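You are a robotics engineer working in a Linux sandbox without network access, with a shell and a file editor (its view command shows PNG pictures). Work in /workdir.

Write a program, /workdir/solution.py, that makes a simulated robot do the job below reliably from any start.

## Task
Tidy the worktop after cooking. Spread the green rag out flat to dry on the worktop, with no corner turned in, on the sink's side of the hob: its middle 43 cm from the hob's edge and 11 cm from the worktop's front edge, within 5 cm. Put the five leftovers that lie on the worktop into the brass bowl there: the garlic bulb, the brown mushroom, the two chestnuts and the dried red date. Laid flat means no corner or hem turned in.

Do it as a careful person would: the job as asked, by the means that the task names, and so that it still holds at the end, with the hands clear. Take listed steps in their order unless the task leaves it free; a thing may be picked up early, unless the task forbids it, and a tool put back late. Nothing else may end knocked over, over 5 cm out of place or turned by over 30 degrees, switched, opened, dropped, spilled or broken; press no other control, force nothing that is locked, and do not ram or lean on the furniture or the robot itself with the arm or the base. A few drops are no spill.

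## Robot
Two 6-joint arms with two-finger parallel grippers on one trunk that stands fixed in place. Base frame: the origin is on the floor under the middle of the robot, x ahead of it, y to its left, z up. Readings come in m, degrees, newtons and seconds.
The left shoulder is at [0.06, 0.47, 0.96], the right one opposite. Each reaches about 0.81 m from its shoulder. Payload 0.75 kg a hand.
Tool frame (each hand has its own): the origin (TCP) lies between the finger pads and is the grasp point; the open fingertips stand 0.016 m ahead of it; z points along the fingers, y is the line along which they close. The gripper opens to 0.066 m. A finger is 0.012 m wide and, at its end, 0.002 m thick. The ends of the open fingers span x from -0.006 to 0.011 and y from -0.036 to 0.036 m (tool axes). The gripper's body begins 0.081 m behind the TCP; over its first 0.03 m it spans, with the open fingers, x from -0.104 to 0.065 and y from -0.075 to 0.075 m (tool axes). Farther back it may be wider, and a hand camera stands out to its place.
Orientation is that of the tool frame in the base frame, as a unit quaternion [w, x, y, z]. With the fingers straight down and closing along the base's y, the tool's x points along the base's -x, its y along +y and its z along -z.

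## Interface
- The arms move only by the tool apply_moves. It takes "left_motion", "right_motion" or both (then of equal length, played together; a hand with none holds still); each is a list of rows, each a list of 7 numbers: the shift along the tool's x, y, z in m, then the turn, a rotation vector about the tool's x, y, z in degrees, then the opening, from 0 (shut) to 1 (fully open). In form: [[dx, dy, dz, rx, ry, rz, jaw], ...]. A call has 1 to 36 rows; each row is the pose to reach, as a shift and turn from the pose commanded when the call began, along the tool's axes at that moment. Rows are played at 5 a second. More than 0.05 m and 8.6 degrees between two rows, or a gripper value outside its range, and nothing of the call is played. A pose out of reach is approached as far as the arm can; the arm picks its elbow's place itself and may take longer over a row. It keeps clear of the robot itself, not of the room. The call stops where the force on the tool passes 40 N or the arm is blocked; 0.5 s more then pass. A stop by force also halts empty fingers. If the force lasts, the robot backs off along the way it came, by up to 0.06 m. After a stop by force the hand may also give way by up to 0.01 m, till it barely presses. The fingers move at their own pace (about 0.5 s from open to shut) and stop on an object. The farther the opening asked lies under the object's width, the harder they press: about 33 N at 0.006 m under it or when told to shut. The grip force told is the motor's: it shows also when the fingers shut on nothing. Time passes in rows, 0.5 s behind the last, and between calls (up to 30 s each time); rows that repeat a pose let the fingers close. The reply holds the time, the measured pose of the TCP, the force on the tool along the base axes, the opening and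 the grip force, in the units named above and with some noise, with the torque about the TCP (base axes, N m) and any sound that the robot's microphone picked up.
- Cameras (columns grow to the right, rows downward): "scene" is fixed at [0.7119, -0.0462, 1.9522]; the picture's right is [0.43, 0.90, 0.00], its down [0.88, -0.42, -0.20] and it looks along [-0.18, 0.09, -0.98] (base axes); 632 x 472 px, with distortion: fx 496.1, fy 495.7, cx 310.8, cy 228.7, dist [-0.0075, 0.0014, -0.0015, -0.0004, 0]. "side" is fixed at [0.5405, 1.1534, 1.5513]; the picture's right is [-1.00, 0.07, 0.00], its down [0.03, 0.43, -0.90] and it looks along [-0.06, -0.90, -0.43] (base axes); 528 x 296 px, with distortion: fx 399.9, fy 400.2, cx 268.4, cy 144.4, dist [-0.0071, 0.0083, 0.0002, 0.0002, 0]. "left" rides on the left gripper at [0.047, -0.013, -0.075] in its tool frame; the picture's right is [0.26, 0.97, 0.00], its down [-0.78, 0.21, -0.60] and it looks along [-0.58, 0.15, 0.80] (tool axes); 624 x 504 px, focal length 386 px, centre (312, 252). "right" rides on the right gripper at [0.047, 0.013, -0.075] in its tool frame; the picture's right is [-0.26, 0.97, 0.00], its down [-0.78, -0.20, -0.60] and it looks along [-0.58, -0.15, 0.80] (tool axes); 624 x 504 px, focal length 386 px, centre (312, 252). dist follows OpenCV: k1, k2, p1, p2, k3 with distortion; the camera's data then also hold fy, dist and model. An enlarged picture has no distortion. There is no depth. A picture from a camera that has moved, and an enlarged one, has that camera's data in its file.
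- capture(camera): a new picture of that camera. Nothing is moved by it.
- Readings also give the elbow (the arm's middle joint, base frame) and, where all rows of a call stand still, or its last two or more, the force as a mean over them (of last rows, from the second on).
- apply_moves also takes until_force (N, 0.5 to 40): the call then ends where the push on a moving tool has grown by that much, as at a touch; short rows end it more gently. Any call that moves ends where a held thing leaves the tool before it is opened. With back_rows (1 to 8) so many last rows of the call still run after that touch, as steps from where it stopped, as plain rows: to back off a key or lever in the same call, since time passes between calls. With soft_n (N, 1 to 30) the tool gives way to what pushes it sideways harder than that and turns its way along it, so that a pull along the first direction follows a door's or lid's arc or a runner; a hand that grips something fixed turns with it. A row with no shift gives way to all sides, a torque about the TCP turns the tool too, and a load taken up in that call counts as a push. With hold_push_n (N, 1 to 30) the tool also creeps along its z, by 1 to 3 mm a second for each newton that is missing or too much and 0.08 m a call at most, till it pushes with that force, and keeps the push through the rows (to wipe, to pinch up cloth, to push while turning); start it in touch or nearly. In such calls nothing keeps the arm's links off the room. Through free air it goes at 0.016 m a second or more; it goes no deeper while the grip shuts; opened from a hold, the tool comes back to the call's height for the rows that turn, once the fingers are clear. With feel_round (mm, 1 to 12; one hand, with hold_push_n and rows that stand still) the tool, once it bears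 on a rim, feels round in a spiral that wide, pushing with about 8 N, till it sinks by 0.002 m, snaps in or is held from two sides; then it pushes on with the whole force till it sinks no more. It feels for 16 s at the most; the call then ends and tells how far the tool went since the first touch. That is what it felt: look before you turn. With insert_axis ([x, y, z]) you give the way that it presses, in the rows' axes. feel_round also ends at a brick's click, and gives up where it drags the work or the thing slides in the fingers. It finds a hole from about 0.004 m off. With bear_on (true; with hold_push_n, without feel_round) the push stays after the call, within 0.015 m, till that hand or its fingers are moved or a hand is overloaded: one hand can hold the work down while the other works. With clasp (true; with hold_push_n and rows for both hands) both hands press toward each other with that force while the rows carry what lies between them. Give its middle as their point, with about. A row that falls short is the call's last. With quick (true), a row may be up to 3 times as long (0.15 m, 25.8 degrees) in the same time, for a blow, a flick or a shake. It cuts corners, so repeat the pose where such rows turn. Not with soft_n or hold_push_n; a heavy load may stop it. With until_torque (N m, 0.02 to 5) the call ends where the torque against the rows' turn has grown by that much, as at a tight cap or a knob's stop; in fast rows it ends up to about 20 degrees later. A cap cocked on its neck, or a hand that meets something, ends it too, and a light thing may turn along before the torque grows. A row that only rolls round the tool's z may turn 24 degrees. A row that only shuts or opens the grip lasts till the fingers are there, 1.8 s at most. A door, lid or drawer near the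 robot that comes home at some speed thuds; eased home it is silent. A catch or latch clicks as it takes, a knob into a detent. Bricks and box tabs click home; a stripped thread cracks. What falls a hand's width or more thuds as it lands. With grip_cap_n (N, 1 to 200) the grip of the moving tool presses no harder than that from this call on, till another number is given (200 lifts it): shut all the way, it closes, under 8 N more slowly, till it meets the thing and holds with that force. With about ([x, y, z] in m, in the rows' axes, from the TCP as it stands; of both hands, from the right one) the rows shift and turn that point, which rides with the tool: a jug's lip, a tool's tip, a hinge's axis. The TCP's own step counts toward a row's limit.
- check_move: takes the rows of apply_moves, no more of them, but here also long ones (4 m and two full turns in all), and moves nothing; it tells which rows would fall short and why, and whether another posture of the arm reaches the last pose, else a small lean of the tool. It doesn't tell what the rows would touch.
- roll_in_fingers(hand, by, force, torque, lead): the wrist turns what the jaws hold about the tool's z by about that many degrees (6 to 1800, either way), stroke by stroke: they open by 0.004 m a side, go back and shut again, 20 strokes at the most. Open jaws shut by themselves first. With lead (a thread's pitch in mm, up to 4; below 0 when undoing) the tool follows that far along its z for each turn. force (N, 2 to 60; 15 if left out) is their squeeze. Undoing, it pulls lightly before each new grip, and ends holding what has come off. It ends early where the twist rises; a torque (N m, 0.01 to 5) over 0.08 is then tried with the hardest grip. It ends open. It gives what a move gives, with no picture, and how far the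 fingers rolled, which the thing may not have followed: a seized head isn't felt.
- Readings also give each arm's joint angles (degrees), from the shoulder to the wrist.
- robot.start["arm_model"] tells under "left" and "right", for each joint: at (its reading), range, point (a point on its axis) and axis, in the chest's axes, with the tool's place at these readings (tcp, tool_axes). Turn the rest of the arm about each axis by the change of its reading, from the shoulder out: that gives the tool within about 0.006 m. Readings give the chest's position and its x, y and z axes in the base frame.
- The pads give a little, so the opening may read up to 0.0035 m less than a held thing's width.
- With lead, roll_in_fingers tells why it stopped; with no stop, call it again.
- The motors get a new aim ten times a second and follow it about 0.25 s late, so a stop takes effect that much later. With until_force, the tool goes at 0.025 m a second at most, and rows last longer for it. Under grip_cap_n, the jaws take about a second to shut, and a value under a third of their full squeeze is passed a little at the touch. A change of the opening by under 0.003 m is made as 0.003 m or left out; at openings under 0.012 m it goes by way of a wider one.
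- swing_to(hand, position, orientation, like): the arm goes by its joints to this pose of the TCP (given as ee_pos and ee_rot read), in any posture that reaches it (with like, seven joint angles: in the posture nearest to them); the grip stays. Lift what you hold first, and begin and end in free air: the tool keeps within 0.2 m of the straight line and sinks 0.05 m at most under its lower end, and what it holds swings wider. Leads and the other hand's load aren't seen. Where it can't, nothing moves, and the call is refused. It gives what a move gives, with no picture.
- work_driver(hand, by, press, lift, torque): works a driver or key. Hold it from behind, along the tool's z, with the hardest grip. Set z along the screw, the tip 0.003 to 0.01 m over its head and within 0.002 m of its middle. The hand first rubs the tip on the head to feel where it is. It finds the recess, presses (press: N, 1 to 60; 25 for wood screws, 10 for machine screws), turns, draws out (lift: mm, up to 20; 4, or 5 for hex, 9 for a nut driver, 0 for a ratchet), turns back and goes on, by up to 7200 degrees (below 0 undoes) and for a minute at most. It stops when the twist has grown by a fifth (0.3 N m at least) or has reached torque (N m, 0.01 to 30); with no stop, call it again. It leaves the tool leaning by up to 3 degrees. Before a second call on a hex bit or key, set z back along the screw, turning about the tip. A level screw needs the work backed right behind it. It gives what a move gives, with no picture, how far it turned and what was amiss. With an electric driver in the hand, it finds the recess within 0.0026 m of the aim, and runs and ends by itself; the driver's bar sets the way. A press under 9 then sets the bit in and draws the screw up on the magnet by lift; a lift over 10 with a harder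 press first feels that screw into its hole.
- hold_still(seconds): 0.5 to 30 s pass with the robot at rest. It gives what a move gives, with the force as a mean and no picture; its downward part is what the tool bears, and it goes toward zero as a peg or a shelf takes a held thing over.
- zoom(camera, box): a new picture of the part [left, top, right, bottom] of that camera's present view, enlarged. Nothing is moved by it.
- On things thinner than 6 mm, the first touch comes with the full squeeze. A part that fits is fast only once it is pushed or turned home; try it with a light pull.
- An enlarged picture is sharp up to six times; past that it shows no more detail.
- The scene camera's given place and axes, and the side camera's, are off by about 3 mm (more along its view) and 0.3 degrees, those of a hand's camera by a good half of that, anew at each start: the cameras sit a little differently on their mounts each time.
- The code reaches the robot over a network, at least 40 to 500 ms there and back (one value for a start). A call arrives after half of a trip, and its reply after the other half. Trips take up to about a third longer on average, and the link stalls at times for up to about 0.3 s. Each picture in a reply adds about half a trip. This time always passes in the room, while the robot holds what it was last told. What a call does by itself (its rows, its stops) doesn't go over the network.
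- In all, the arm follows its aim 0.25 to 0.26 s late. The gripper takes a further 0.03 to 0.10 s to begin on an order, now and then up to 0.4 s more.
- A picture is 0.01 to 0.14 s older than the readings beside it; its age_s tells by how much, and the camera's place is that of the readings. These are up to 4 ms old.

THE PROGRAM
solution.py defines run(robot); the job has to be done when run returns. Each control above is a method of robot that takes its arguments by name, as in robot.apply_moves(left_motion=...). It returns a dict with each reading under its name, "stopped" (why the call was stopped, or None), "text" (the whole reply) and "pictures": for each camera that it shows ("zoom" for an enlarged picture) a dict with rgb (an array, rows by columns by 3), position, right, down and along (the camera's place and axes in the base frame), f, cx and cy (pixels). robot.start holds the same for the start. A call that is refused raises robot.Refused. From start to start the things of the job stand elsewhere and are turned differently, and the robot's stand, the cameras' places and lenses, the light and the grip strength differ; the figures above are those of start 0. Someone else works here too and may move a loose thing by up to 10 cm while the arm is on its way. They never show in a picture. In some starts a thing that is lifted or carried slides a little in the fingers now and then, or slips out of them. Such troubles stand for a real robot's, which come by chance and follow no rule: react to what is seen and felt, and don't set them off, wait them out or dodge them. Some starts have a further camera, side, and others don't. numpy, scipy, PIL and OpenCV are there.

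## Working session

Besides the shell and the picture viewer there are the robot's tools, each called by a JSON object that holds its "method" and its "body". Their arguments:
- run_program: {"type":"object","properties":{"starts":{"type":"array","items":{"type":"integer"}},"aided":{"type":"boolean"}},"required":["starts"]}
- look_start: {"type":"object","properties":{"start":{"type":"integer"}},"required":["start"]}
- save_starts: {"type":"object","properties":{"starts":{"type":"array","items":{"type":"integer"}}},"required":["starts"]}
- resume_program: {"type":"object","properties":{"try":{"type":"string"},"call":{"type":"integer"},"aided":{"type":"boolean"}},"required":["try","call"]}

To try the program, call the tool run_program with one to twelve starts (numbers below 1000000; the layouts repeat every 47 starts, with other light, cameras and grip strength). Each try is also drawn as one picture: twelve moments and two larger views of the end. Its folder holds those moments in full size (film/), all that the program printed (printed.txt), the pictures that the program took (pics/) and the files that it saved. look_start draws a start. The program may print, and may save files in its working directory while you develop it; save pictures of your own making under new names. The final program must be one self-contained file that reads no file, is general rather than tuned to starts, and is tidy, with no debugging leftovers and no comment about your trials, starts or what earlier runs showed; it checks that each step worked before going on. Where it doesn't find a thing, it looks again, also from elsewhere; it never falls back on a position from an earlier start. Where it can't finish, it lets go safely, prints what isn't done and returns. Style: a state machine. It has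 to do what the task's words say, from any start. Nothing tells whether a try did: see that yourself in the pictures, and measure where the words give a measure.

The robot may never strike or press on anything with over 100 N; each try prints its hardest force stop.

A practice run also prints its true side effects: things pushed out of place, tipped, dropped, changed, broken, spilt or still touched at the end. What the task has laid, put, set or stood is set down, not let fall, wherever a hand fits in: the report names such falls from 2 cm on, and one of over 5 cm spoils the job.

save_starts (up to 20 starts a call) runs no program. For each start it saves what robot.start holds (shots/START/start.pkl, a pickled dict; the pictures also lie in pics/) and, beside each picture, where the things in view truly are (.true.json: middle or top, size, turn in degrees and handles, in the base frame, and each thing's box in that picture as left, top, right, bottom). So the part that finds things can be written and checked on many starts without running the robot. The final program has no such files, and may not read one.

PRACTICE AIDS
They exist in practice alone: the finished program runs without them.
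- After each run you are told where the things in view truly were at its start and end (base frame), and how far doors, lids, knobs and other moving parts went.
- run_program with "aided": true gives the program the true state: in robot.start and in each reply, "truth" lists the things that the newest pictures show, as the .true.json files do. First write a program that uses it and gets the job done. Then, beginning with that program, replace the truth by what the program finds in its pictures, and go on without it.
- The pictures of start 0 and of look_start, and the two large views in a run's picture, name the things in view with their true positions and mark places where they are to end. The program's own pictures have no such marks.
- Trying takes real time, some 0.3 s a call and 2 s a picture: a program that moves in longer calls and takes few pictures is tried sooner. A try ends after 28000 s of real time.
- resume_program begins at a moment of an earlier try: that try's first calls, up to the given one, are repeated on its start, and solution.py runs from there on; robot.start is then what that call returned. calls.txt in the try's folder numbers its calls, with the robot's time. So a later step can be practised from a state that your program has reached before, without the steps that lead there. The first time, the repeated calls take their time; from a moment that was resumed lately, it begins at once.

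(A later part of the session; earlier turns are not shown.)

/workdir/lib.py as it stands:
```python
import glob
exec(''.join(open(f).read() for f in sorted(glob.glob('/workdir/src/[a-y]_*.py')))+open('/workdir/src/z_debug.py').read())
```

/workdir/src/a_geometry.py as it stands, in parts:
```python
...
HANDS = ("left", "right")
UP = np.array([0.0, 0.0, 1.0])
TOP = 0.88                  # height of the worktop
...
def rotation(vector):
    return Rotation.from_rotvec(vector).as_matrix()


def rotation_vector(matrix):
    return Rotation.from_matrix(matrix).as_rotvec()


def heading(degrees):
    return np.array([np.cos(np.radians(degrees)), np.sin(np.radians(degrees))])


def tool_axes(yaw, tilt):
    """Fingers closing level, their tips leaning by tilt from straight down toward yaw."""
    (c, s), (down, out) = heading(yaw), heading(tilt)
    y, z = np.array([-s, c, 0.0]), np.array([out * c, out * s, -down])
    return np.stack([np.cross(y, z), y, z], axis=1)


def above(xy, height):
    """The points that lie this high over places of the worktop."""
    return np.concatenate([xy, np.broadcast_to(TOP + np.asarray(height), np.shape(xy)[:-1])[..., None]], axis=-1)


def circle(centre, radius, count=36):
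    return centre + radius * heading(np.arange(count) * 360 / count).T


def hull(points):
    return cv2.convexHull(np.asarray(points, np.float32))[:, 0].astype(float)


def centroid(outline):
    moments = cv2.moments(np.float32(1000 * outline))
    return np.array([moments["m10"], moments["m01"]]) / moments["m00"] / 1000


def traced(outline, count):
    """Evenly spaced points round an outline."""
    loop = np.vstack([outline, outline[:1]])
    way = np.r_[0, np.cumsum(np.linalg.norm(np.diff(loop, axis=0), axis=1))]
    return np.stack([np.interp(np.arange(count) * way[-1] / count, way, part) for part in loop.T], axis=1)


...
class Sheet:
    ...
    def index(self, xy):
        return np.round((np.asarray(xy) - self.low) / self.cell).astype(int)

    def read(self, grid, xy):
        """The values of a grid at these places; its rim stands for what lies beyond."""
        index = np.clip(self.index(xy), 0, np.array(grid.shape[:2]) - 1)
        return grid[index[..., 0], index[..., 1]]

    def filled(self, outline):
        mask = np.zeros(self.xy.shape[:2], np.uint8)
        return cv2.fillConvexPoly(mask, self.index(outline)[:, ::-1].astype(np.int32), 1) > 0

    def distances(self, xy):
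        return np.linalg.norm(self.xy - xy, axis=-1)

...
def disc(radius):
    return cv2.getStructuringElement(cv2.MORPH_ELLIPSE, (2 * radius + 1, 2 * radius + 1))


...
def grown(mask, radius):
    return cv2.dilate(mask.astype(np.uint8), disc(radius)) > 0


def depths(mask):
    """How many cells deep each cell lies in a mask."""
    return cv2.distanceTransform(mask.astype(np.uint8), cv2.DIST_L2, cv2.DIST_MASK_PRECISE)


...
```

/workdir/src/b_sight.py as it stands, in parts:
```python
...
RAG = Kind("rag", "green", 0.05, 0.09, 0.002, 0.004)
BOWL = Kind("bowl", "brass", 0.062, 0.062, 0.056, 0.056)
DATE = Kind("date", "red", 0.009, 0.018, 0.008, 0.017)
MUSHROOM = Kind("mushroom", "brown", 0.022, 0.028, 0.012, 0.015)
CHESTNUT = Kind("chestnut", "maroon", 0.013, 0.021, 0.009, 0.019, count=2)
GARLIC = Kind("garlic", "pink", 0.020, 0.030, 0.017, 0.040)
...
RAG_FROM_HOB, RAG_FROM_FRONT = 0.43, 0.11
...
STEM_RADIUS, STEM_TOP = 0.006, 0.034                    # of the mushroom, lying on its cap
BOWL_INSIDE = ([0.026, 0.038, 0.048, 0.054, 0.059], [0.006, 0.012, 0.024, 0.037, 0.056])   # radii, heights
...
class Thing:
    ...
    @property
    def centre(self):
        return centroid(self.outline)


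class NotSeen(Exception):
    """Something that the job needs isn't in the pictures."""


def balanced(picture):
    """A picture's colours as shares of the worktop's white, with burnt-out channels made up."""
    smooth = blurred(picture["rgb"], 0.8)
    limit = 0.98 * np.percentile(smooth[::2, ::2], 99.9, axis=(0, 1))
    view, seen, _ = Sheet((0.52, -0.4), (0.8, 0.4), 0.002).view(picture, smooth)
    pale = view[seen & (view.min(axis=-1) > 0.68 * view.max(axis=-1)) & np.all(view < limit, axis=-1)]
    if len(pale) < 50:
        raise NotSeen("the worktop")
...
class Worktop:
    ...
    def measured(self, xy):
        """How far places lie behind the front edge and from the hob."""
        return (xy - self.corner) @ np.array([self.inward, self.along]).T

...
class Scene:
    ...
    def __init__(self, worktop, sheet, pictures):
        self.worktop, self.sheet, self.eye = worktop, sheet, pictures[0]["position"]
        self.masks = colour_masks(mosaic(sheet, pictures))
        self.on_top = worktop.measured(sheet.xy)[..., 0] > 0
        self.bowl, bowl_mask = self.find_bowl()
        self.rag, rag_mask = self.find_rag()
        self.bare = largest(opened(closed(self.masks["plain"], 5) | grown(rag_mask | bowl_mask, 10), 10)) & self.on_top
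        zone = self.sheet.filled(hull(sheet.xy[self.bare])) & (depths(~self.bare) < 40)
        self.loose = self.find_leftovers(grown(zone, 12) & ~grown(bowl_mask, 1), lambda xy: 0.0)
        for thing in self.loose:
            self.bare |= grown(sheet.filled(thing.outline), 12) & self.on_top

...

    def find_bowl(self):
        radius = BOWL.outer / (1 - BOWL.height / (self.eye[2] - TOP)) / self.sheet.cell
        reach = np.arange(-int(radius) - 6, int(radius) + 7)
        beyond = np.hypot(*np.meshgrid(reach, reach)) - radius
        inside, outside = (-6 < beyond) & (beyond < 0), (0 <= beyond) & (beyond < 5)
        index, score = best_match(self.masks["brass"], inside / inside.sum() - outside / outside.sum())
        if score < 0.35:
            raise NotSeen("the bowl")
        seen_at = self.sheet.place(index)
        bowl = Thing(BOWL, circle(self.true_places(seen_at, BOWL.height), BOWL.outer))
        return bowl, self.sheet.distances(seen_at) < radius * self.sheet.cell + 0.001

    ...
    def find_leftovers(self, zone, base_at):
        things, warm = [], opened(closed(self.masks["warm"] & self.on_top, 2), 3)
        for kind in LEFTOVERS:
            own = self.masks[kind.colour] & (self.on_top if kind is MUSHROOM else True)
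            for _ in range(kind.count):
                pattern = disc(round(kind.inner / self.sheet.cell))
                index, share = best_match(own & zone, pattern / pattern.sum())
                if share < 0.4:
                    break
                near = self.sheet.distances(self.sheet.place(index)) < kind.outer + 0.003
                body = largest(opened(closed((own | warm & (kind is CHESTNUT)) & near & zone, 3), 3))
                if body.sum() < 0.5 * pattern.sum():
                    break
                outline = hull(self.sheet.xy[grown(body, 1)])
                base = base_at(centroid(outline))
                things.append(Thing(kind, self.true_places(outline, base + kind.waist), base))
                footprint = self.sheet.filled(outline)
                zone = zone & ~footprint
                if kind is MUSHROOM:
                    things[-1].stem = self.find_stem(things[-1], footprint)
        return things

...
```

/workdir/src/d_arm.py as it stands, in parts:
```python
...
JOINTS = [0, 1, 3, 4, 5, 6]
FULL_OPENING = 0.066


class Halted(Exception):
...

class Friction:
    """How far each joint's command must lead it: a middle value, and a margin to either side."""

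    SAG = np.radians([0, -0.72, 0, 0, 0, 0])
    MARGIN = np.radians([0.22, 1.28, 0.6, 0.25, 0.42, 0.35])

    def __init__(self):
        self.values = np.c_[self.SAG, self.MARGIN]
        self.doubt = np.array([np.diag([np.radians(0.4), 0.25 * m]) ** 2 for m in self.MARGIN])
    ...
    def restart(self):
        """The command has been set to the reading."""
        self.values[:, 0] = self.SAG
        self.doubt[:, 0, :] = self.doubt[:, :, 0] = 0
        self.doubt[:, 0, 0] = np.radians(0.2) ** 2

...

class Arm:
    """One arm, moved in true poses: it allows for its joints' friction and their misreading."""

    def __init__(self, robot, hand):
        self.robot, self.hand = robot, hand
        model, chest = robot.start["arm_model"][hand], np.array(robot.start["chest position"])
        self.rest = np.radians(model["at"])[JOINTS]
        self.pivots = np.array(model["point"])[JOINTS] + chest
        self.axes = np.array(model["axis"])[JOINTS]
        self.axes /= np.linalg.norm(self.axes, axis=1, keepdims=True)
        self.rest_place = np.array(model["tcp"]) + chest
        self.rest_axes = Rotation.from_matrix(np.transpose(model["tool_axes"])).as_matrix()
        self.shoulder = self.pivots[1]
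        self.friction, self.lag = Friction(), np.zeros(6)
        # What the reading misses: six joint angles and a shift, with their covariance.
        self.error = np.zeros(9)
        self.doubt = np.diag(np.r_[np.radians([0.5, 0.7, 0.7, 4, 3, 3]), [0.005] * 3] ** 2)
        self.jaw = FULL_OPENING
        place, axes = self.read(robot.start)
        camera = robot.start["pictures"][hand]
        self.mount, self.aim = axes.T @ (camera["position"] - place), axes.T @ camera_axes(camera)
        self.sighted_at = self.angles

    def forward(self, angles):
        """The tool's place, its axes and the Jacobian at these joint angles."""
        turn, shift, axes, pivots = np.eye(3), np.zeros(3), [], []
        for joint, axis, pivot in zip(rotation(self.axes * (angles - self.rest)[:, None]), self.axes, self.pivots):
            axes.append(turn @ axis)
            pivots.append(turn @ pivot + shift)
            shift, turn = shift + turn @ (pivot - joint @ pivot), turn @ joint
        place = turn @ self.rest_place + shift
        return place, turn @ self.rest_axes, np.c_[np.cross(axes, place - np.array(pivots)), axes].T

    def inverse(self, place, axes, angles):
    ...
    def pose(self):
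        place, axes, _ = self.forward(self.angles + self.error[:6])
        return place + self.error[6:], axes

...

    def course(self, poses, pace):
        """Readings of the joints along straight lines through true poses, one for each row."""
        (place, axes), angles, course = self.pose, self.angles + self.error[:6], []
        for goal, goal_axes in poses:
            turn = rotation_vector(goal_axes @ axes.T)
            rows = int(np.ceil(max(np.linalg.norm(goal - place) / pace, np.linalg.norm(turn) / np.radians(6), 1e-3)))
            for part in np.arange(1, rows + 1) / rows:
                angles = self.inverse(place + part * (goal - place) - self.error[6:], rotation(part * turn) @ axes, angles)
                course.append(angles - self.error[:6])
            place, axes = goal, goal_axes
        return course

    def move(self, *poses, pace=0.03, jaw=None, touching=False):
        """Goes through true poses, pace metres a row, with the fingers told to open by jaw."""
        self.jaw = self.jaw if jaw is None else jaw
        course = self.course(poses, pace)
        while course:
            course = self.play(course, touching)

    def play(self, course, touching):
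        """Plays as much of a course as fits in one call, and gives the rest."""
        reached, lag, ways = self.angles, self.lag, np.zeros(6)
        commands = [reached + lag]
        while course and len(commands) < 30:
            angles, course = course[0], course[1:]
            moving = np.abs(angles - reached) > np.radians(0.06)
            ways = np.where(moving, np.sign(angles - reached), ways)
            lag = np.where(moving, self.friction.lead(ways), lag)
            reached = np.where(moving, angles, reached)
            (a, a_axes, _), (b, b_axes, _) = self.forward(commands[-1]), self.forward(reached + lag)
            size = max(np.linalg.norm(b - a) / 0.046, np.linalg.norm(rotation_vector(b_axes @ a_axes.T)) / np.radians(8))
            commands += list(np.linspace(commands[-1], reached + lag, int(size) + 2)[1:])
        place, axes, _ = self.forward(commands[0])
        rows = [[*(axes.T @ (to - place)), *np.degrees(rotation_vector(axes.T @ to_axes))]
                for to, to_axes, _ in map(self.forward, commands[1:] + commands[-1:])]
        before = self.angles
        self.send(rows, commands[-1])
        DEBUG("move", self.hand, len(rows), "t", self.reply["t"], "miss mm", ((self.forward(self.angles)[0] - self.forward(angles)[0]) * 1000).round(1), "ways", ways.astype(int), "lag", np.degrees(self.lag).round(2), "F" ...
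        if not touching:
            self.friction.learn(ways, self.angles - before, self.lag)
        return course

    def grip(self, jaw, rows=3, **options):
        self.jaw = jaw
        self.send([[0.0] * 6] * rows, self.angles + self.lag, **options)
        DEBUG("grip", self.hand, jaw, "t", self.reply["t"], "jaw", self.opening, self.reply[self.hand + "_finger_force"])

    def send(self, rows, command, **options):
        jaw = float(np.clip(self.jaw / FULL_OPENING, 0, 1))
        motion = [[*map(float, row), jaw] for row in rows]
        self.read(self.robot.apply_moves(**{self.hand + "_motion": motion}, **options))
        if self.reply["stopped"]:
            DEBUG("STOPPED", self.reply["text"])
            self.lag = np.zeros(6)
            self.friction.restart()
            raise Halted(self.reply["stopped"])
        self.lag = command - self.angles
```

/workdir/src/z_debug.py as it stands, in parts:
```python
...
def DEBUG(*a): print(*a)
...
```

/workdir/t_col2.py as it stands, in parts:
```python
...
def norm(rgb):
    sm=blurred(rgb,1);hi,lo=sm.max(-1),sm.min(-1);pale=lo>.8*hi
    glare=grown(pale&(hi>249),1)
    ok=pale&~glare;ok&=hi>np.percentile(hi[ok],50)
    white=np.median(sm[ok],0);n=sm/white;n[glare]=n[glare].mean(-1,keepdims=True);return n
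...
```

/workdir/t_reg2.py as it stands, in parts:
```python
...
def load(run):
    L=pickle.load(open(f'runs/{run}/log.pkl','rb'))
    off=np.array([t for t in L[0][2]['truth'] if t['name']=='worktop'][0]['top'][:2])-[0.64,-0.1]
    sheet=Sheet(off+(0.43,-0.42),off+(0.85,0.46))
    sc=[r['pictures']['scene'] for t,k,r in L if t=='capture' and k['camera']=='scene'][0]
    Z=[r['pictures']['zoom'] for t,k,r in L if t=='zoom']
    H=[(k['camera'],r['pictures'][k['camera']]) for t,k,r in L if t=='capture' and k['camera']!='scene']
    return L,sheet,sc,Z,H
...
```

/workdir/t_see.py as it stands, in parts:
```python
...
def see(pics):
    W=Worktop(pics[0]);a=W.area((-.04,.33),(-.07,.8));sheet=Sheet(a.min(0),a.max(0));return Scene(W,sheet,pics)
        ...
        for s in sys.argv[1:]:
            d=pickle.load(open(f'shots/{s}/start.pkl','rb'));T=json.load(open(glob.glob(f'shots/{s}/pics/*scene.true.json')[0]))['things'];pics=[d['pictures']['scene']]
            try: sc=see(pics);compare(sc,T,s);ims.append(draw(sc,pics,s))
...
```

View /workdir/v/a.png

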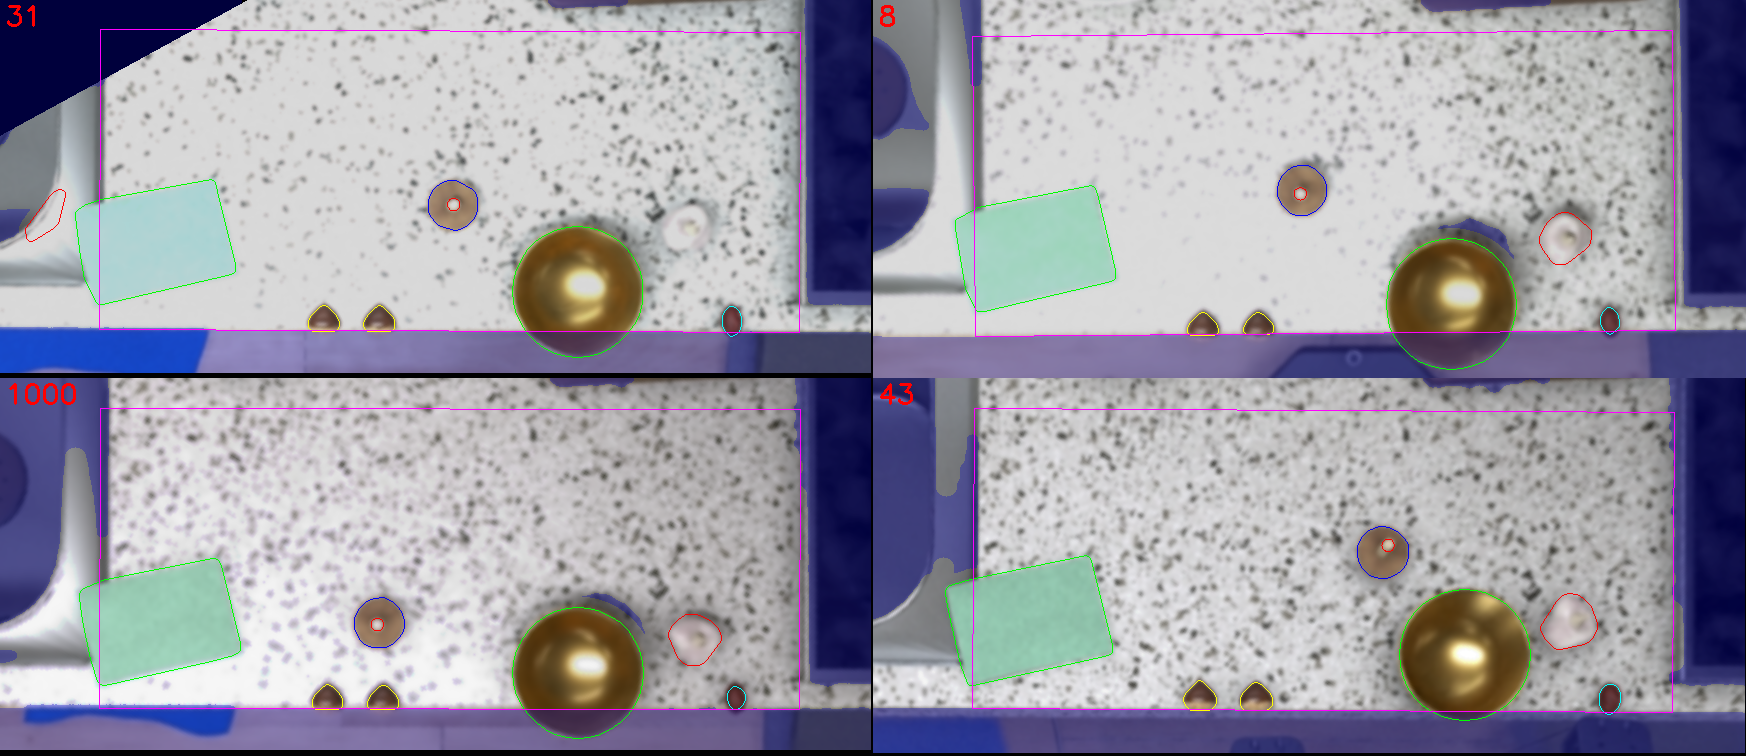

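```bash
cd /workdir && python3 - <<'EOF'
s=open('src/a_geometry.py').read()
a=s.index('def heading');b=s.index('def above')
s=s[:a]+'''def heading(degrees):
    return np.stack([np.cos(np.radians(degrees)), np.sin(np.radians(degrees))], axis=-1)


def bearing(way):
    return np.degrees(np.arctan2(way[..., 1], way[..., 0]))


def length(vectors):
    return np.linalg.norm(vectors, axis=-1)


def combinations(*choices):
    return [grid.ravel() for grid in np.meshgrid(*choices, indexing="ij")]


def tool_axes(yaw, tilt):
    """Fingers closing level, their tips leaning by tilt from straight down toward yaw."""
    yaw, tilt = np.radians(np.broadcast_arrays(yaw, tilt))
    y = np.stack([-np.sin(yaw), np.cos(yaw), 0 * yaw], axis=-1)
    z = np.stack([np.sin(tilt) * np.cos(yaw), np.sin(tilt) * np.sin(yaw), -np.cos(tilt)], axis=-1)
    return np.stack([np.cross(y, z), y, z], axis=-1)


def between(start, goal, parts):
    """Places and axes at these parts of the way from one pose to another."""
    turn = rotation_vector(goal[1] @ start[1].T)
    return start[0] + np.outer(parts, goal[0] - start[0]), rotation(np.outer(parts, turn)) @ start[1]


def raised(pose, height):
    return pose[0] + height * UP, pose[1]


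'''+s[b:]
s=s.replace("heading(np.arange(count) * 360 / count).T","heading(np.arange(count) * 360 / count)")
s=s.replace("return np.linalg.norm(self.xy - xy, axis=-1)","return np.hypot(self.xy[..., 0] - xy[0], self.xy[..., 1] - xy[1])")
s=s.replace('''        index = np.clip(self.index(xy), 0, np.array(grid.shape[:2]) - 1)
        return grid[index[..., 0], index[..., 1]]''','''        index = self.index(xy)
        return grid[index[..., 0].clip(0, grid.shape[0] - 1), index[..., 1].clip(0, grid.shape[1] - 1)]''')
s=s.replace('''def traced(''','''def box(outline):
    """The corners of the smallest rectangle round an outline."""
    return cv2.boxPoints(cv2.minAreaRect(np.float32(1000 * outline))) / 1000.0


def sides(outline):
    """The short and the long side of that rectangle, as vectors."""
    return sorted(np.diff(box(outline)[:3], axis=0), key=length)


def traced(''')
open('src/a_geometry.py','w').write(s)

s=open('src/b_sight.py').read()
s=s.replace('''                if body.sum() < 0.5 * pattern.sum():
                    break
                outline = hull(self.sheet.xy[grown(body, 1)])
''','''                if body.sum() < 0.5 * pattern.sum():
                    break
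                outline = hull(self.sheet.xy[grown(body, 1)])
                if length(sides(outline)[0]) < 1.4 * kind.inner:
                    break
''')
s=s.replace('''        for thing in self.loose:
            self.bare |=''','''        self.gathered = self.find_leftovers(depths(bowl_mask) > 4, self.bowl_floor)
        for thing in self.loose:
            self.bare |=''')
s=s.replace('''    def find_bowl(self):''','''    def bowl_floor(self, xy):
        return np.interp(length(xy - self.bowl.centre), *BOWL_INSIDE)

    def find_bowl(self):''')
s=s.replace('''    def centre(self):
        return centroid(self.outline)
''','''    def centre(self):
        return centroid(self.outline)

    def moved(self, centre, turn=0.0):
        def carried(points):
            return centre + (points - self.centre) @ heading([turn, turn + 90])

        return Thing(self.kind, carried(self.outline), stem=None if self.stem is None else carried(self.stem))

    def underside(self):
        """Points on its lower half, taken as rounded."""
        rings = [(1.0, 1.0, 16), (0.9, 0.55, 16), (0.7, 0.25, 12), (0.35, 0.03, 6)]
        return np.vstack([above(self.centre + share * (traced(self.outline, count) - self.centre),
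                                self.base + rise * self.kind.waist) for share, rise, count in rings])
''')
open('src/b_sight.py','w').write(s)
EOF
cat > src/e_plan.py <<'EOF'

# ---------------------------------------------------------------- choosing poses

FINGER = ([-0.016, 0.000, 0.025, 0.048],        # at these distances behind the TCP:
          [-0.002, -0.009, -0.020, -0.029],     # a finger's least x,
          [0.008, 0.013, 0.021, 0.028],         # its greatest x
          [0.002, 0.010, 0.022, 0.028])         # and its thickness
TIP = np.array([0.008, 0.0, 0.016])             # the fingertips' lower edge when the tool leans
HAND_BODY = np.vstack([np.transpose(combinations(*spans)) for spans in (
    ([-0.028, 0.0, 0.03], np.linspace(-0.075, 0.075, 15), [-0.065]),        # rail
    ([0.045, 0.068], np.linspace(-0.027, 0.027, 6), [-0.066, -0.095]),      # camera
    ([-0.104, -0.07], [-0.03, 0.0, 0.03], [-0.081]),                        # bracket
    ([0.045], [-0.03, -0.01, 0.01, 0.03], [-0.11, -0.13]))])                # wrist
MARGINS = {0.003: np.inf, 0.006: 1.2, 0.010: 0.4}   # what it costs to come closer than this to a thing
TILTS = np.arange(0, 49, 4)


def hand_points(opening):
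    """Points on the outside of a gripper, in its tool frame."""
    points = []
    for back in np.linspace(-0.016, 0.056, 11):
        low, high, thickness = (np.interp(back, FINGER[0], values) for values in FINGER[1:])
        outside = opening / 2 + thickness
        points += [(x, side * y, -back) for side in (-1, 1)
                   for x, y in ((low, outside), ((low + high) / 2, outside), (high, outside),
                                (low, opening / 2), (high, opening / 2))]
    return np.vstack([points, HAND_BODY])


def cheapest(costs, count=1):
    """The indices of the lowest finite costs."""
    order = np.argsort(costs)[:count]
    return order[np.isfinite(costs[order])]


class Relief:
    """How high things stand over each place of the worktop."""

    def __init__(self, scene, without=()):
        sheet = self.sheet = scene.sheet
        # Unknown things may stand on whatever isn't bare worktop, such as the hob.
        heights = np.where(depths(~scene.bare & scene.on_top) * sheet.cell > 0.06, 0.2, 0.0)
        inside = sheet.distances(scene.bowl.centre) < BOWL.outer
        heights[inside] = scene.bowl_floor(sheet.xy[inside])
        for thing in [scene.rag, *scene.loose, *scene.gathered]:
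            if thing is not None and thing not in without:
                kind, depth = thing.kind, depths(sheet.filled(thing.outline))
                dome = np.sqrt(1 - (1 - depth / max(depth.max(), 1)) ** 2)
                heights = np.maximum(heights, (thing.base + kind.waist + dome * (kind.height - kind.waist)) * (depth > 0))
                if kind in (MUSHROOM, GARLIC):
                    stalk = sheet.distances(thing.centre) < 0.01
                    heights[stalk] = np.maximum(heights[stalk], thing.base + (STEM_TOP if kind is MUSHROOM else 0.048))
        self.grids = {0: np.float32(heights)}

    def grid(self, margin):
        if margin not in self.grids:
            heights = self.grids[0]
            things = np.float32((heights + margin) * (heights > RAG.height + 0.001))
            self.grids[margin] = np.maximum(heights, cv2.dilate(things, disc(round(margin / self.sheet.cell))))
        return self.grids[margin]

    def lifts(self, places, axes, points, margins):
        """For each margin, how far each pose must be raised for these points of the tool to be clear."""
        world = places[:, None] + points @ np.swapaxes(axes, 1, 2)
        floors = self.sheet.read(np.dstack([self.grid(margin) for margin in margins]), world[..., :2])
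        return (TOP + floors - world[..., 2:]).max(axis=1).T

    def crowding(self, places, axes, points):
        """The cost of how close these poses bring the points to anything."""
        short = self.lifts(places, axes, points, MARGINS) > 0.0001
        return sum(np.where(too_close, cost, 0) for too_close, cost in zip(short, MARGINS.values()))

    def route(self, start, goal, points, height):
        """Poses from start to goal that keep the points at least this high, and low where they may."""
        span = max(length((goal[0] - start[0])[:2]), 0.1 * length(rotation_vector(goal[1] @ start[1].T)))
        parts = np.linspace(0, 1, int(span / 0.006) + 2)
        places, axes = between(start, goal, parts)
        lowest = (points @ np.swapaxes(axes, 1, 2))[..., 2].min(axis=1)
        least = places[:, 2] + self.lifts(places, axes, points, [0.012])[0]
        least = np.maximum(least, np.maximum(places[:, 2], TOP + height - lowest))
        least = np.max(least - 1.5 * span * np.abs(parts - parts[:, None]), axis=1)
        places[:, 2] = np.minimum(np.maximum.accumulate(least), np.maximum.accumulate(least[::-1])[::-1])
        return list(zip(places, axes))


@dataclass
class Grasp:
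    arm: Arm
    thing: Thing
    pose: tuple
    yaw: float
    tilt: float
    width: float
    opening: float
    cost: float

    def in_tool(self, points):
        return (points - self.pose[0]) @ self.pose[1]

    @property
    def loosened(self):
        return min(self.width + 0.014, FULL_OPENING)


@dataclass
class Transfer:
    """A grasp and the pose in which to let go, in the bowl or on the worktop."""
    grasp: Grasp
    release: tuple
    into_bowl: bool
    cost: float


@dataclass
class Slide:
    """The poses between which two fingertips, pressed on the rag, move it."""
    arm: Arm
    start: tuple
    end: tuple
    laid: Thing


class Planner:
    """Searches the poses that an arm reaches for those that keep best clear of everything."""

    PRESS_OPENING = 0.05

    def __init__(self, scene, arms):
        self.scene, self.arms = scene, arms
        self.bowl_arm = min(arms, key=lambda arm: arm.distance(scene.bowl.centre))

    @staticmethod
    def strain(arm, places, axes, tilts):
        """The cost of a stretched arm and of a leaning or twisted tool."""
        stretch = length(places - WRIST_TO_TCP * axes[..., 2] - arm.shoulder)
        twist = (bearing(axes[..., 1]) - 90 - arm.bearing(places) + 180) % 360 - 180
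        cost = (np.maximum(stretch - 0.56, 0) / 0.022) ** 2 + (tilts / 38) ** 2 + (twist / 120) ** 2
        return np.where(stretch < 0.591, cost, np.inf)

    def grasps(self, arm, thing, relief):
        """The best grasp of a thing for each tilt of the tool, cheapest first."""
        if thing.stem is None:
            outline, waist, floor = traced(thing.outline, 60), thing.base + thing.kind.waist, thing.base + 0.002
        else:
            outline, waist, floor = circle(thing.stem, STEM_RADIUS), STEM_TOP - 0.008, MUSHROOM.height + 0.003
        centre = centroid(outline)
        yaws, tilts = combinations(arm.bearing(centre) + np.arange(-102, 103, 6), TILTS)
        forward, sideways = heading(yaws), heading(yaws + 90)
        ahead, aside = forward @ (outline - centre).T, sideways @ (outline - centre).T
        widths = np.ptp(aside, axis=1)
        # The pads meet the outline at its outermost points, which should face each other.
        first, second = (np.average(ahead, axis=1, weights=np.exp(side * aside / 0.0008)) for side in (1, -1))
        xy = (centre + forward * np.clip((first + second) / 2, -0.004, 0.004)[:, None]
              + sideways * (aside.max(axis=1) - widths / 2)[:, None])
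        axes = tool_axes(yaws, tilts)
        floor = np.maximum(floor, relief.sheet.read(relief.grid(0), circle(centre, 0.004)).max() + 0.001)
        depth = np.maximum(TIP[2] - (waist - floor - 0.006 * -axes[:, 2, 0]) / -axes[:, 2, 2], 0)
        places = above(xy, waist) - 0.002 * axes[..., 0] - depth[:, None] * axes[..., 2]
        base_cost = (self.strain(arm, places, axes, tilts) + ((first - second) / (0.3 * widths)) ** 2
                     + (widths - widths.min()) / 0.012)
        found = []
        for room in (0.012, 0.009, 0.006):
            openings = np.minimum(np.round((widths + 2 * room) / 0.003) * 0.003, FULL_OPENING)
            costs = base_cost + (0.0055 / np.maximum((openings - widths) / 2, 1e-4)) ** 3
            for opening in np.unique(openings):
                chosen = (openings == opening) & (costs < 12)
                costs[chosen] += relief.crowding(places[chosen], axes[chosen], hand_points(opening))
            found += [Grasp(arm, thing, (places[i], axes[i]), yaws[i], tilts[i], widths[i], openings[i], costs[i])
                      for i in np.flatnonzero(costs < 12)]
        found.sort(key=lambda grasp: grasp.cost)
        return list({grasp.tilt: grasp for grasp in found[::-1]}.values())

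    def releases(self, grasp, spots, tilts, relief):
        """The best pose to let go at each spot and its cost, which grows with the thing's fall."""
        spot, turns, tilts = combinations(np.arange(len(spots)), np.arange(-75, 76, 15), tilts)
        axes = tool_axes(grasp.arm.bearing(spots[spot]) + turns, tilts)
        thing = grasp.thing
        places = above(spots[spot], 0.03) - axes @ grasp.in_tool(above(thing.centre, thing.base + thing.kind.waist))
        costs = self.strain(grasp.arm, places, axes, tilts) + ((tilts - grasp.tilt) / 40) ** 2
        ok = np.isfinite(costs)
        resting, load_clear = relief.lifts(places[ok], axes[ok], grasp.in_tool(thing.underside()), [0, 0.003])
        hand = hand_points(grasp.loosened)
        lift = np.maximum(np.maximum(load_clear, resting + 0.001), relief.lifts(places[ok], axes[ok], hand, [0.005])[0])
        places[ok, 2] += lift
        costs[ok] += (((lift - resting) / 0.012) ** 2 + (0.03 + resting - thing.kind.waist) / 0.012
                      + relief.crowding(places[ok], axes[ok], hand) / 2)
        best = np.argmin(costs.reshape(len(spots), -1), axis=1) + np.arange(len(spots)) * (len(spot) // len(spots))
        return costs[best], list(zip(places[best], axes[best]))

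    def into_bowl(self, arm, thing, relief):
        grasps = self.grasps(arm, thing, relief)
        if not grasps:
            return None
        grasp = min(grasps, key=lambda grasp: grasp.cost)
        spots = np.vstack([circle(self.scene.bowl.centre, radius, count)
                           for radius, count in ((0, 1), (0.012, 6), (0.022, 10), (0.032, 14))
                           if radius + thing.kind.outer < BOWL.outer - 0.005])
        costs, poses = self.releases(grasp, spots, TILTS[::2], relief)
        for best in cheapest(costs):
            return Transfer(grasp, poses[best], True, grasp.cost + costs[best])

    def onto_worktop(self, arm, thing, relief, taken):
        """Sets a thing down off the taken cells, where the arm nearest to the bowl gets at it best."""
        scene, sheet = self.scene, self.scene.sheet
        spots = scene.worktop.place(*combinations(np.arange(0.032, 0.25, 0.012), np.arange(0.05, 0.7, 0.012)))
        room = depths((scene.bare | ~scene.on_top) & (relief.grid(0) == 0) & ~taken) * sheet.cell
        spots = spots[(sheet.read(room, spots) > thing.kind.outer + 0.004) & (arm.distance(spots) < 0.745)
                      & (length(spots - thing.centre) > 0.02)]
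        far = np.maximum(self.bowl_arm.distance(spots) - 0.58, 0) / 0.07
        guesses = far ** 2 + length(spots - scene.bowl.centre) / 0.2 + 0.04 / (scene.worktop.measured(spots)[:, 0] + 0.01)
        spots, guesses = spots[cheapest(guesses, 80)], guesses[cheapest(guesses, 80)]
        options = {}
        for grasp in self.grasps(arm, thing, relief) if len(spots) else []:
            costs, poses = self.releases(grasp, spots, [grasp.tilt], relief)
            for spot in np.flatnonzero(costs < 6):
                option = Transfer(grasp, poses[spot], False, grasp.cost + costs[spot] + guesses[spot])
                options[spot] = min(option, options.get(spot, option), key=lambda option: option.cost)
        shortlist = sorted(options, key=lambda spot: options[spot].cost)[:16]
        for spot in shortlist:
            option = options[spot]
            turn = bearing(option.release[1][:, 1]) - 90 - option.grasp.yaw
            onward = self.grasps(self.bowl_arm, thing.moved(spots[spot], turn), relief)
            option.cost += min([grasp.cost for grasp in onward], default=20) - guesses[spot] / 2
        return min((options[spot] for spot in shortlist), key=lambda option: option.cost, default=None)

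    def next_transfer(self, things):
        """The next step toward getting one of the things into the bowl."""
        relays = []
        for thing in things:
            relief = Relief(self.scene, without=[thing])
            direct = [self.into_bowl(arm, thing, relief) for arm in self.arms]
            direct = min(filter(None, direct), key=lambda option: option.cost, default=None)
            DEBUG("  direct", thing.kind.name, direct and (direct.grasp.arm.hand, round(direct.grasp.cost, 1), round(direct.cost, 1)))
            if direct and direct.grasp.arm is self.bowl_arm and direct.grasp.cost < 4:
                return direct
            relays.append((thing, relief, direct))
        options = []
        for thing, relief, direct in relays:
            options += [direct] + [self.onto_worktop(arm, thing, relief, np.zeros_like(self.scene.bare)) for arm in self.arms]
        return min(filter(None, options), key=lambda option: option.cost + 3 * (not option.into_bowl), default=None)

    def set_aside(self, thing, taken):
        relief = Relief(self.scene, without=[thing])
        options = [self.onto_worktop(arm, thing, relief, taken) for arm in self.arms]
        return min(filter(None, options), key=lambda option: option.cost, default=None)

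    def swept(self, laid):
        """The cells that the rag passes on its way to lie like this."""
        return grown(self.scene.sheet.filled(hull(np.vstack([self.scene.rag.outline, laid.outline]))), 6)

    def in_the_way(self, laid):
        swept = self.swept(laid)
        return [thing for thing in self.scene.loose if self.scene.sheet.read(swept, traced(thing.outline, 24)).any()]

    def next_slide(self):
        """How to slide the rag to its place, or as near to it as the bowl and the arms' reach allow."""
        scene, rag = self.scene, self.scene.rag
        skew = (bearing(scene.worktop.along) - bearing(sides(rag.outline)[1]) + 90) % 180 - 90
        shifts = np.transpose(combinations([-0.01, 0, 0.012, 0.024], [-0.012, 0, 0.012, 0.024]))
        for shift in sorted(shifts, key=length):
            turn = np.clip(skew, -20, 20)
            laid = rag.moved(scene.worktop.place(*(shift + [RAG_FROM_FRONT, RAG_FROM_HOB])), turn)
            if scene.sheet.distances(scene.bowl.centre)[self.swept(laid)].min() < 0.05:
                continue
            relief = Relief(scene, without=[rag, *self.in_the_way(laid)])
            options = [option for arm in self.arms for option in self.presses(arm, laid, turn, relief)]
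            if options:
                return min(options, key=lambda option: option[0])[1]

    def presses(self, arm, laid, turn, relief):
        """The cost of an arm's best way to slide the rag, and that way; pressing ahead of the middle is best."""
        rag = self.scene.rag
        way = bearing(laid.centre - rag.centre)
        ahead, aside, yaws, tilts = combinations(np.arange(0, 0.051, 0.01), np.arange(-0.02, 0.021, 0.01),
                                                 arm.bearing(laid.centre) - turn + np.arange(-30, 31, 10), TILTS[2:])
        offsets = np.outer(ahead, heading(way)) + np.outer(aside, heading(way + 90))
        inset = depths(self.scene.sheet.filled(rag.outline)) * self.scene.sheet.cell
        costs = ((0.035 - ahead) / 0.025) ** 2 + (aside / 0.02) ** 2
        for side in (-1, 1):
            fingers = rag.centre + offsets + side * self.PRESS_OPENING / 2 * heading(yaws + 90)
            costs[self.scene.sheet.read(inset, fingers) < 0.014] = np.inf
        poses = []
        for part in np.linspace(0, 1, 9):
            axes = tool_axes(yaws + part * turn, tilts)
            xy = rag.centre + part * (laid.centre - rag.centre) + offsets @ heading([part * turn, part * turn + 90])
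            poses.append((above(xy, RAG.height) - axes @ TIP, axes))
        costs += np.max([self.strain(arm, *pose, tilts) for pose in poses], axis=0)
        ok = np.isfinite(costs)
        hand = hand_points(self.PRESS_OPENING) - [0, 0, 0]
        costs[ok] += np.max([relief.crowding(places[ok] - 0.003 * UP, axes[ok], hand) for places, axes in poses], axis=0)
        return [(costs[i], Slide(arm, *[(places[i], axes[i]) for places, axes in (poses[0], poses[-1])], laid))
                for i in cheapest(costs)]
EOF
python3 - <<'EOF'
s=open('/workdir/src/d_arm.py').read()
a=s.index('class Friction');b=s.index('class Arm')
s=s[:a]+s[b:]
s=s.replace('''FULL_OPENING = 0.066
''','''FULL_OPENING = 0.066
WRIST_TO_TCP = 0.2
''')
s=s.replace('''        self.friction, self.lag = Friction(), np.zeros(6)
''','''        self.lag, self.excess, self.ways = np.radians([0, -0.55, 0, 0, 0, 0]), np.zeros(6), np.zeros(6)
''')
s=s.replace('''    def forward(self, angles):''','''    def distance(self, places):
        return length(places[..., :2] - self.shoulder[:2])

    def bearing(self, places):
        return bearing(places[..., :2] - self.shoulder[:2])

    def lead(self, angles, ways):
        """How far the command must lead joints that turn these ways, against weight and friction."""
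        place, axes, _ = self.forward(angles)
        out = self.distance(place - WRIST_TO_TCP * axes[:, 2]) - 0.5
        sag = [0.04, -1.42 - 5.3 * out, 0.05, -0.19, -0.17, 0.1]
        friction = [0.16, 1.18 + 0.8 * out, 0.55, 0.11, 0.28, 0.18]
        return np.radians(sag + ways * friction)

    def forward(self, angles):''')
a=s.index('    def course(');b=s.index('    def grip(')
s=s[:a]+'''    def course(self, poses, pace):
        """The joints' readings, row by row, along true poses; the rows get shorter toward the end."""
        poses = [self.pose, *poses]
        steps = [max(length(b[0] - a[0]), 0.2 * length(rotation_vector(b[1] @ a[1].T)), 1e-6)
                 for a, b in zip(poses, poses[1:])]
        way, marks, step = np.r_[0, np.cumsum(steps)], [sum(steps)], 0.003
        while marks[0] > 1.3 * step:
            marks.insert(0, marks[0] - step)
            step = min(1.7 * step, pace)
        angles, course = self.angles + self.error[:6], []
        for mark in marks:
            leg = min(np.searchsorted(way, mark), len(steps)) - 1
            (place,), (axes,) = between(poses[leg], poses[leg + 1], [(mark - way[leg]) / steps[leg]])
            angles = self.inverse(place - self.error[6:], axes, angles)
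            course.append(angles - self.error[:6])
        return course

    def move(self, *poses, pace=0.03, jaw=None, touching=False):
        """Goes through true poses, pace metres a row, with the fingers told to open by jaw."""
        self.jaw = self.jaw if jaw is None else jaw
        course = self.course(poses, pace)
        while course:
            course = self.play(course, touching)

    def play(self, course, touching):
        """Plays as much of a course as fits in one call, and gives the rest."""
        reached, lag, ways = self.angles, self.lag, self.ways
        commands = [reached + lag]
        while course and len(commands) < 32:
            angles, course = course[0], course[1:]
            moving = np.abs(angles - reached) > np.radians(0.1)
            ways = np.where(moving, np.sign(angles - reached), ways)
            # What a joint lacked last time still holds if it goes on the same way.
            fading = np.exp(-length(angles - self.angles) / 0.5) * (ways == self.ways)
            lag = np.where(moving, self.lead(angles, ways) + fading * self.excess, lag)
            reached = np.where(moving, angles, reached)
            (a, a_axes, _), (b, b_axes, _) = self.forward(commands[-1]), self.forward(reached + lag)
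            size = max(length(b - a) / 0.046, length(rotation_vector(b_axes @ a_axes.T)) / np.radians(8))
            commands += list(np.linspace(commands[-1], reached + lag, int(size) + 2)[1:])
        place, axes, _ = self.forward(commands[0])
        rows = [[*(axes.T @ (to - place)), *np.degrees(rotation_vector(axes.T @ to_axes))]
                for to, to_axes, _ in map(self.forward, commands[1:] + commands[-1:])]
        before = self.angles
        self.send(rows, commands[-1])
        self.ways = ways
        self.excess = np.clip(self.lag - self.lead(self.angles, ways), -0.012, 0.012) * (not touching)
        DEBUG("move", self.hand, len(rows), "t", self.reply["t"], "miss mm", ((self.forward(self.angles)[0] - self.forward(angles)[0]) * 1000).round(1), "ways", ways.astype(int), "travel", np.degrees(self.angles - before).round(1), "excess", np.degrees(self.lag - self.lead(self.angles, ways)).round(2), "F", self.reply[self.hand + "_wrist_force"], "jaw", self.opening, self.reply[self.hand + "_finger_force"])
        return course

'''+s[b:]
s=s.replace('''            self.lag = np.zeros(6)
            self.friction.restart()
''','''            self.lag, self.excess = np.zeros(6), np.zeros(6)
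''')
open('/workdir/src/d_arm.py','w').write(s)
EOF
cat > t_plan.py <<'EOF'
from lib import *
import lib,json,sys,time,types
from t_see import see
lib.DEBUG=lambda *a:None
def show(T):
    g=T.grasp;R=T.release
    return f"{g.thing.kind.name[:4]}:{g.arm.hand[0]}{'B' if T.into_bowl else 'w'} t{g.tilt} c{g.cost:.1f}/{T.cost:.1f}"
for s in sys.argv[1:]:
    d=pickle.load(open(f'shots/{s}/start.pkl','rb'));sc=see([d['pictures']['scene']]);sc.gathered=[]
    arms=[Arm(types.SimpleNamespace(start=d),h) for h in HANDS];t0=time.time();o=[]
    def do(T):
        o.append(show(T));g=T.grasp;th=g.thing;c=T.release[0]+T.release[1]@g.in_tool(above(th.centre,th.kind.waist))
        n=th.moved(c[:2],bearing(T.release[1][:,1])-90-g.yaw);sc.loose.remove(th)
        if T.into_bowl: n.base=max(.006,c[2]-TOP-th.kind.waist-.008);sc.gathered.append(n);o[-1]+=f' h{(c[2]-TOP-th.kind.waist)*1000:.0f}'
        else: sc.loose.append(n);o[-1]+=f' @{(sc.worktop.measured(c[:2])*1000).round().astype(int)}'
    for k in range(4):
        P=Planner(sc,arms);S=P.next_slide()
        if S is None: o.append('NOSLIDE');break
        B=P.in_the_way(S.laid)
        if not B:
            tip=S.end[0]+S.end[1]@TIP
            o.append(f'rag t{np.degrees(np.arccos(-S.end[1][2,2])):.0f} press{((tip[:2]-S.laid.centre)*1000).round().astype(int)} sh{((sc.worktop.measured(S.laid.centre)-[.11,.43])*1000).round().astype(int)}');sc.rag=S.laid;break
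        T=P.set_aside(B[0],P.swept(S.laid))
        if T is None: o.append('NOASIDE');break
        do(T)
    for k in range(10):
        if not sc.loose: break
        order=[GARLIC,MUSHROOM,CHESTNUT,DATE]
        T=Planner(sc,arms).next_transfer(sorted(sc.loose,key=lambda t:order.index(t.kind)))
        if T is None: o.append('STUCK '+str([t.kind.name for t in sc.loose]));break
        do(T)
    print(s,(sc.worktop.corner-[.473,-.342]).round(2),f'{time.time()-t0:.0f}s',' | '.join(o),flush=True)
EOF
python3 t_plan.py 0 2 5 26 34 42
```

```text
0 [0.01 0.01] 4s mush:lw t32 c0.9/4.9 @[ 32 326] | rag t32 press[ -3 -30] sh[0 0] | garl:rB t16 c0.6/5.4 h28 | mush:rB t40 c2.2/7.8 h63 | date:rB t0 c0.1/6.3 h50 | ches:rw t40 c2.1/4.1 @[ 80 110] | ches:rB t4 c0.3/6.5 h70 | ches:lw t20 c0.7/5.4 @[ 32 386] | ches:rw t40 c2.3/4.6 @[ 80 110] | ches:rB t4 c0.7/7.0 h69
2 [ 0.01 -0.1 ] 1s mush:rw t40 c1.9/3.7 @[68 74] | rag t48 press[ -1 -10] sh[0 0] | garl:rB t8 c1.9/6.6 h28 | mush:rB t0 c0.1/5.1 h61 | ches:rB t32 c1.0/5.9 h57 | ches:rB t20 c0.5/6.1 h67 | date:rB t0 c0.1/6.3 h72
5 [ 0. -0.] 3s mush:rw t36 c1.3/2.9 @[ 56 110] | rag t32 press[ -4 -30] sh[0 0] | garl:rB t12 c0.5/4.6 h25 | mush:rB t0 c0.1/4.8 h55 | ches:rB t40 c1.6/7.1 h52 | date:rB t0 c0.2/6.2 h69 | ches:lw t20 c0.5/4.4 @[ 32 398] | ches:rB t40 c1.4/7.8 h66
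26 [0.05 0.  ] 1s mush:lw t40 c1.2/7.0 @[ 32 326] | rag t40 press[-13 -29] sh[0 0] | garl:rB t16 c0.9/6.1 h30 | mush:rB t48 c2.8/7.7 h52 | ches:rB t48 c2.6/9.3 h64 | date:rB t0 c0.1/7.2 h81 | ches:lw t36 c1.2/7.1 @[ 32 350] | ches:rB t48 c2.9/9.7 h73
34 [ 0.06 -0.05] 1s NOASIDE | garl:rB t12 c0.7/5.4 h27 | ches:rB t40 c2.2/6.8 h50 | ches:rB t48 c2.9/8.5 h57 | date:rB t0 c0.1/6.0 h67 | STUCK ['mushroom']
42 [0.05 0.  ] 1s mush:lw t48 c3.3/9.3 @[ 32 326] | rag t40 press[-14 -29] sh[0 0] | garl:rB t8 c0.4/5.1 h25 | mush:rB t44 c2.8/8.2 h58 | ches:rB t48 c2.9/8.8 h63 | date:rB t0 c0.1/7.0 h69 | ches:lw t36 c1.2/7.1 @[ 32 350] | ches:rB t48 c3.0/9.5 h66
```

```bash
cd /workdir && df -h . | tail -1; du -sh runs; ls runs/006_start2 runs/006_start2/pics | head -50; cat runs/006_start2/pics/*zoom*.json | head -c 700; echo; head -20 runs/006_start2/calls.txt | cut -c1-150
```

```text
/dev/vda        252G  2.1G   80G   3% /
323M	runs
runs/006_start2:
calls.txt
film
film.png
log.pkl
pics
printed.txt
solution.py

runs/006_start2/pics:
000_left.json
000_left.png
000_right.json
000_right.png
000_scene.json
000_scene.png
000_side.json
000_side.png
003_scene.json
003_scene.png
004_zoom.json
004_zoom.png
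005_zoom.json
005_zoom.png
006_zoom.json
006_zoom.png
007_left.json
007_left.png
011_left.json
011_left.png
012_scene.json
012_scene.png
017_left.json
017_left.png
018_scene.json
018_scene.png
021_right.json
021_right.png
025_right.json
025_right.png
026_scene.json
026_scene.png
030_right.json
030_right.png
031_scene.json
031_scene.png
034_right.json
034_right.png
035_scene.json
035_scene.png
{"position": [0.2528, -0.0605, 1.955], "right": [0.1344, -0.9909, 0.0], "down": [-0.9631, -0.1306, -0.2352], "along": [0.233, 0.0316, -0.972], "f": 1623.3, "cx": -154.2, "cy": 294.2, "age_s": 0.124}{"position": [0.2528, -0.0605, 1.955], "right": [0.1344, -0.9909, 0.0], "down": [-0.9631, -0.1306, -0.2352], "along": [0.233, 0.0316, -0.972], "f": 1652.6, "cx": 219.0, "cy": 343.0, "age_s": 0.066}{"position": [0.2528, -0.0605, 1.955], "right": [0.1344, -0.9909, 0.0], "down": [-0.9631, -0.1306, -0.2352], "along": [0.233, 0.0316, -0.972], "f": 1679.9, "cx": 599.8, "cy": 395.5, "age_s": 0.085}
1 2.0 s apply_moves
2 4.1 s apply_moves
3 4.2 s capture
4 4.5 s zoom
5 4.7 s zoom
6 4.9 s zoom
7 5.2 s capture
8 9.4 s apply_moves
9 12.0 s apply_moves
10 12.2 s capture
11 12.5 s capture
12 14.8 s apply_moves
13 17.3 s apply_moves
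14 18.8 s apply_moves
15 18.9 s capture
16 19.3 s capture
17 20.9 s apply_moves
18 23.9 s apply_moves
19 24.0 s capture
20 27.9 s apply_moves
```

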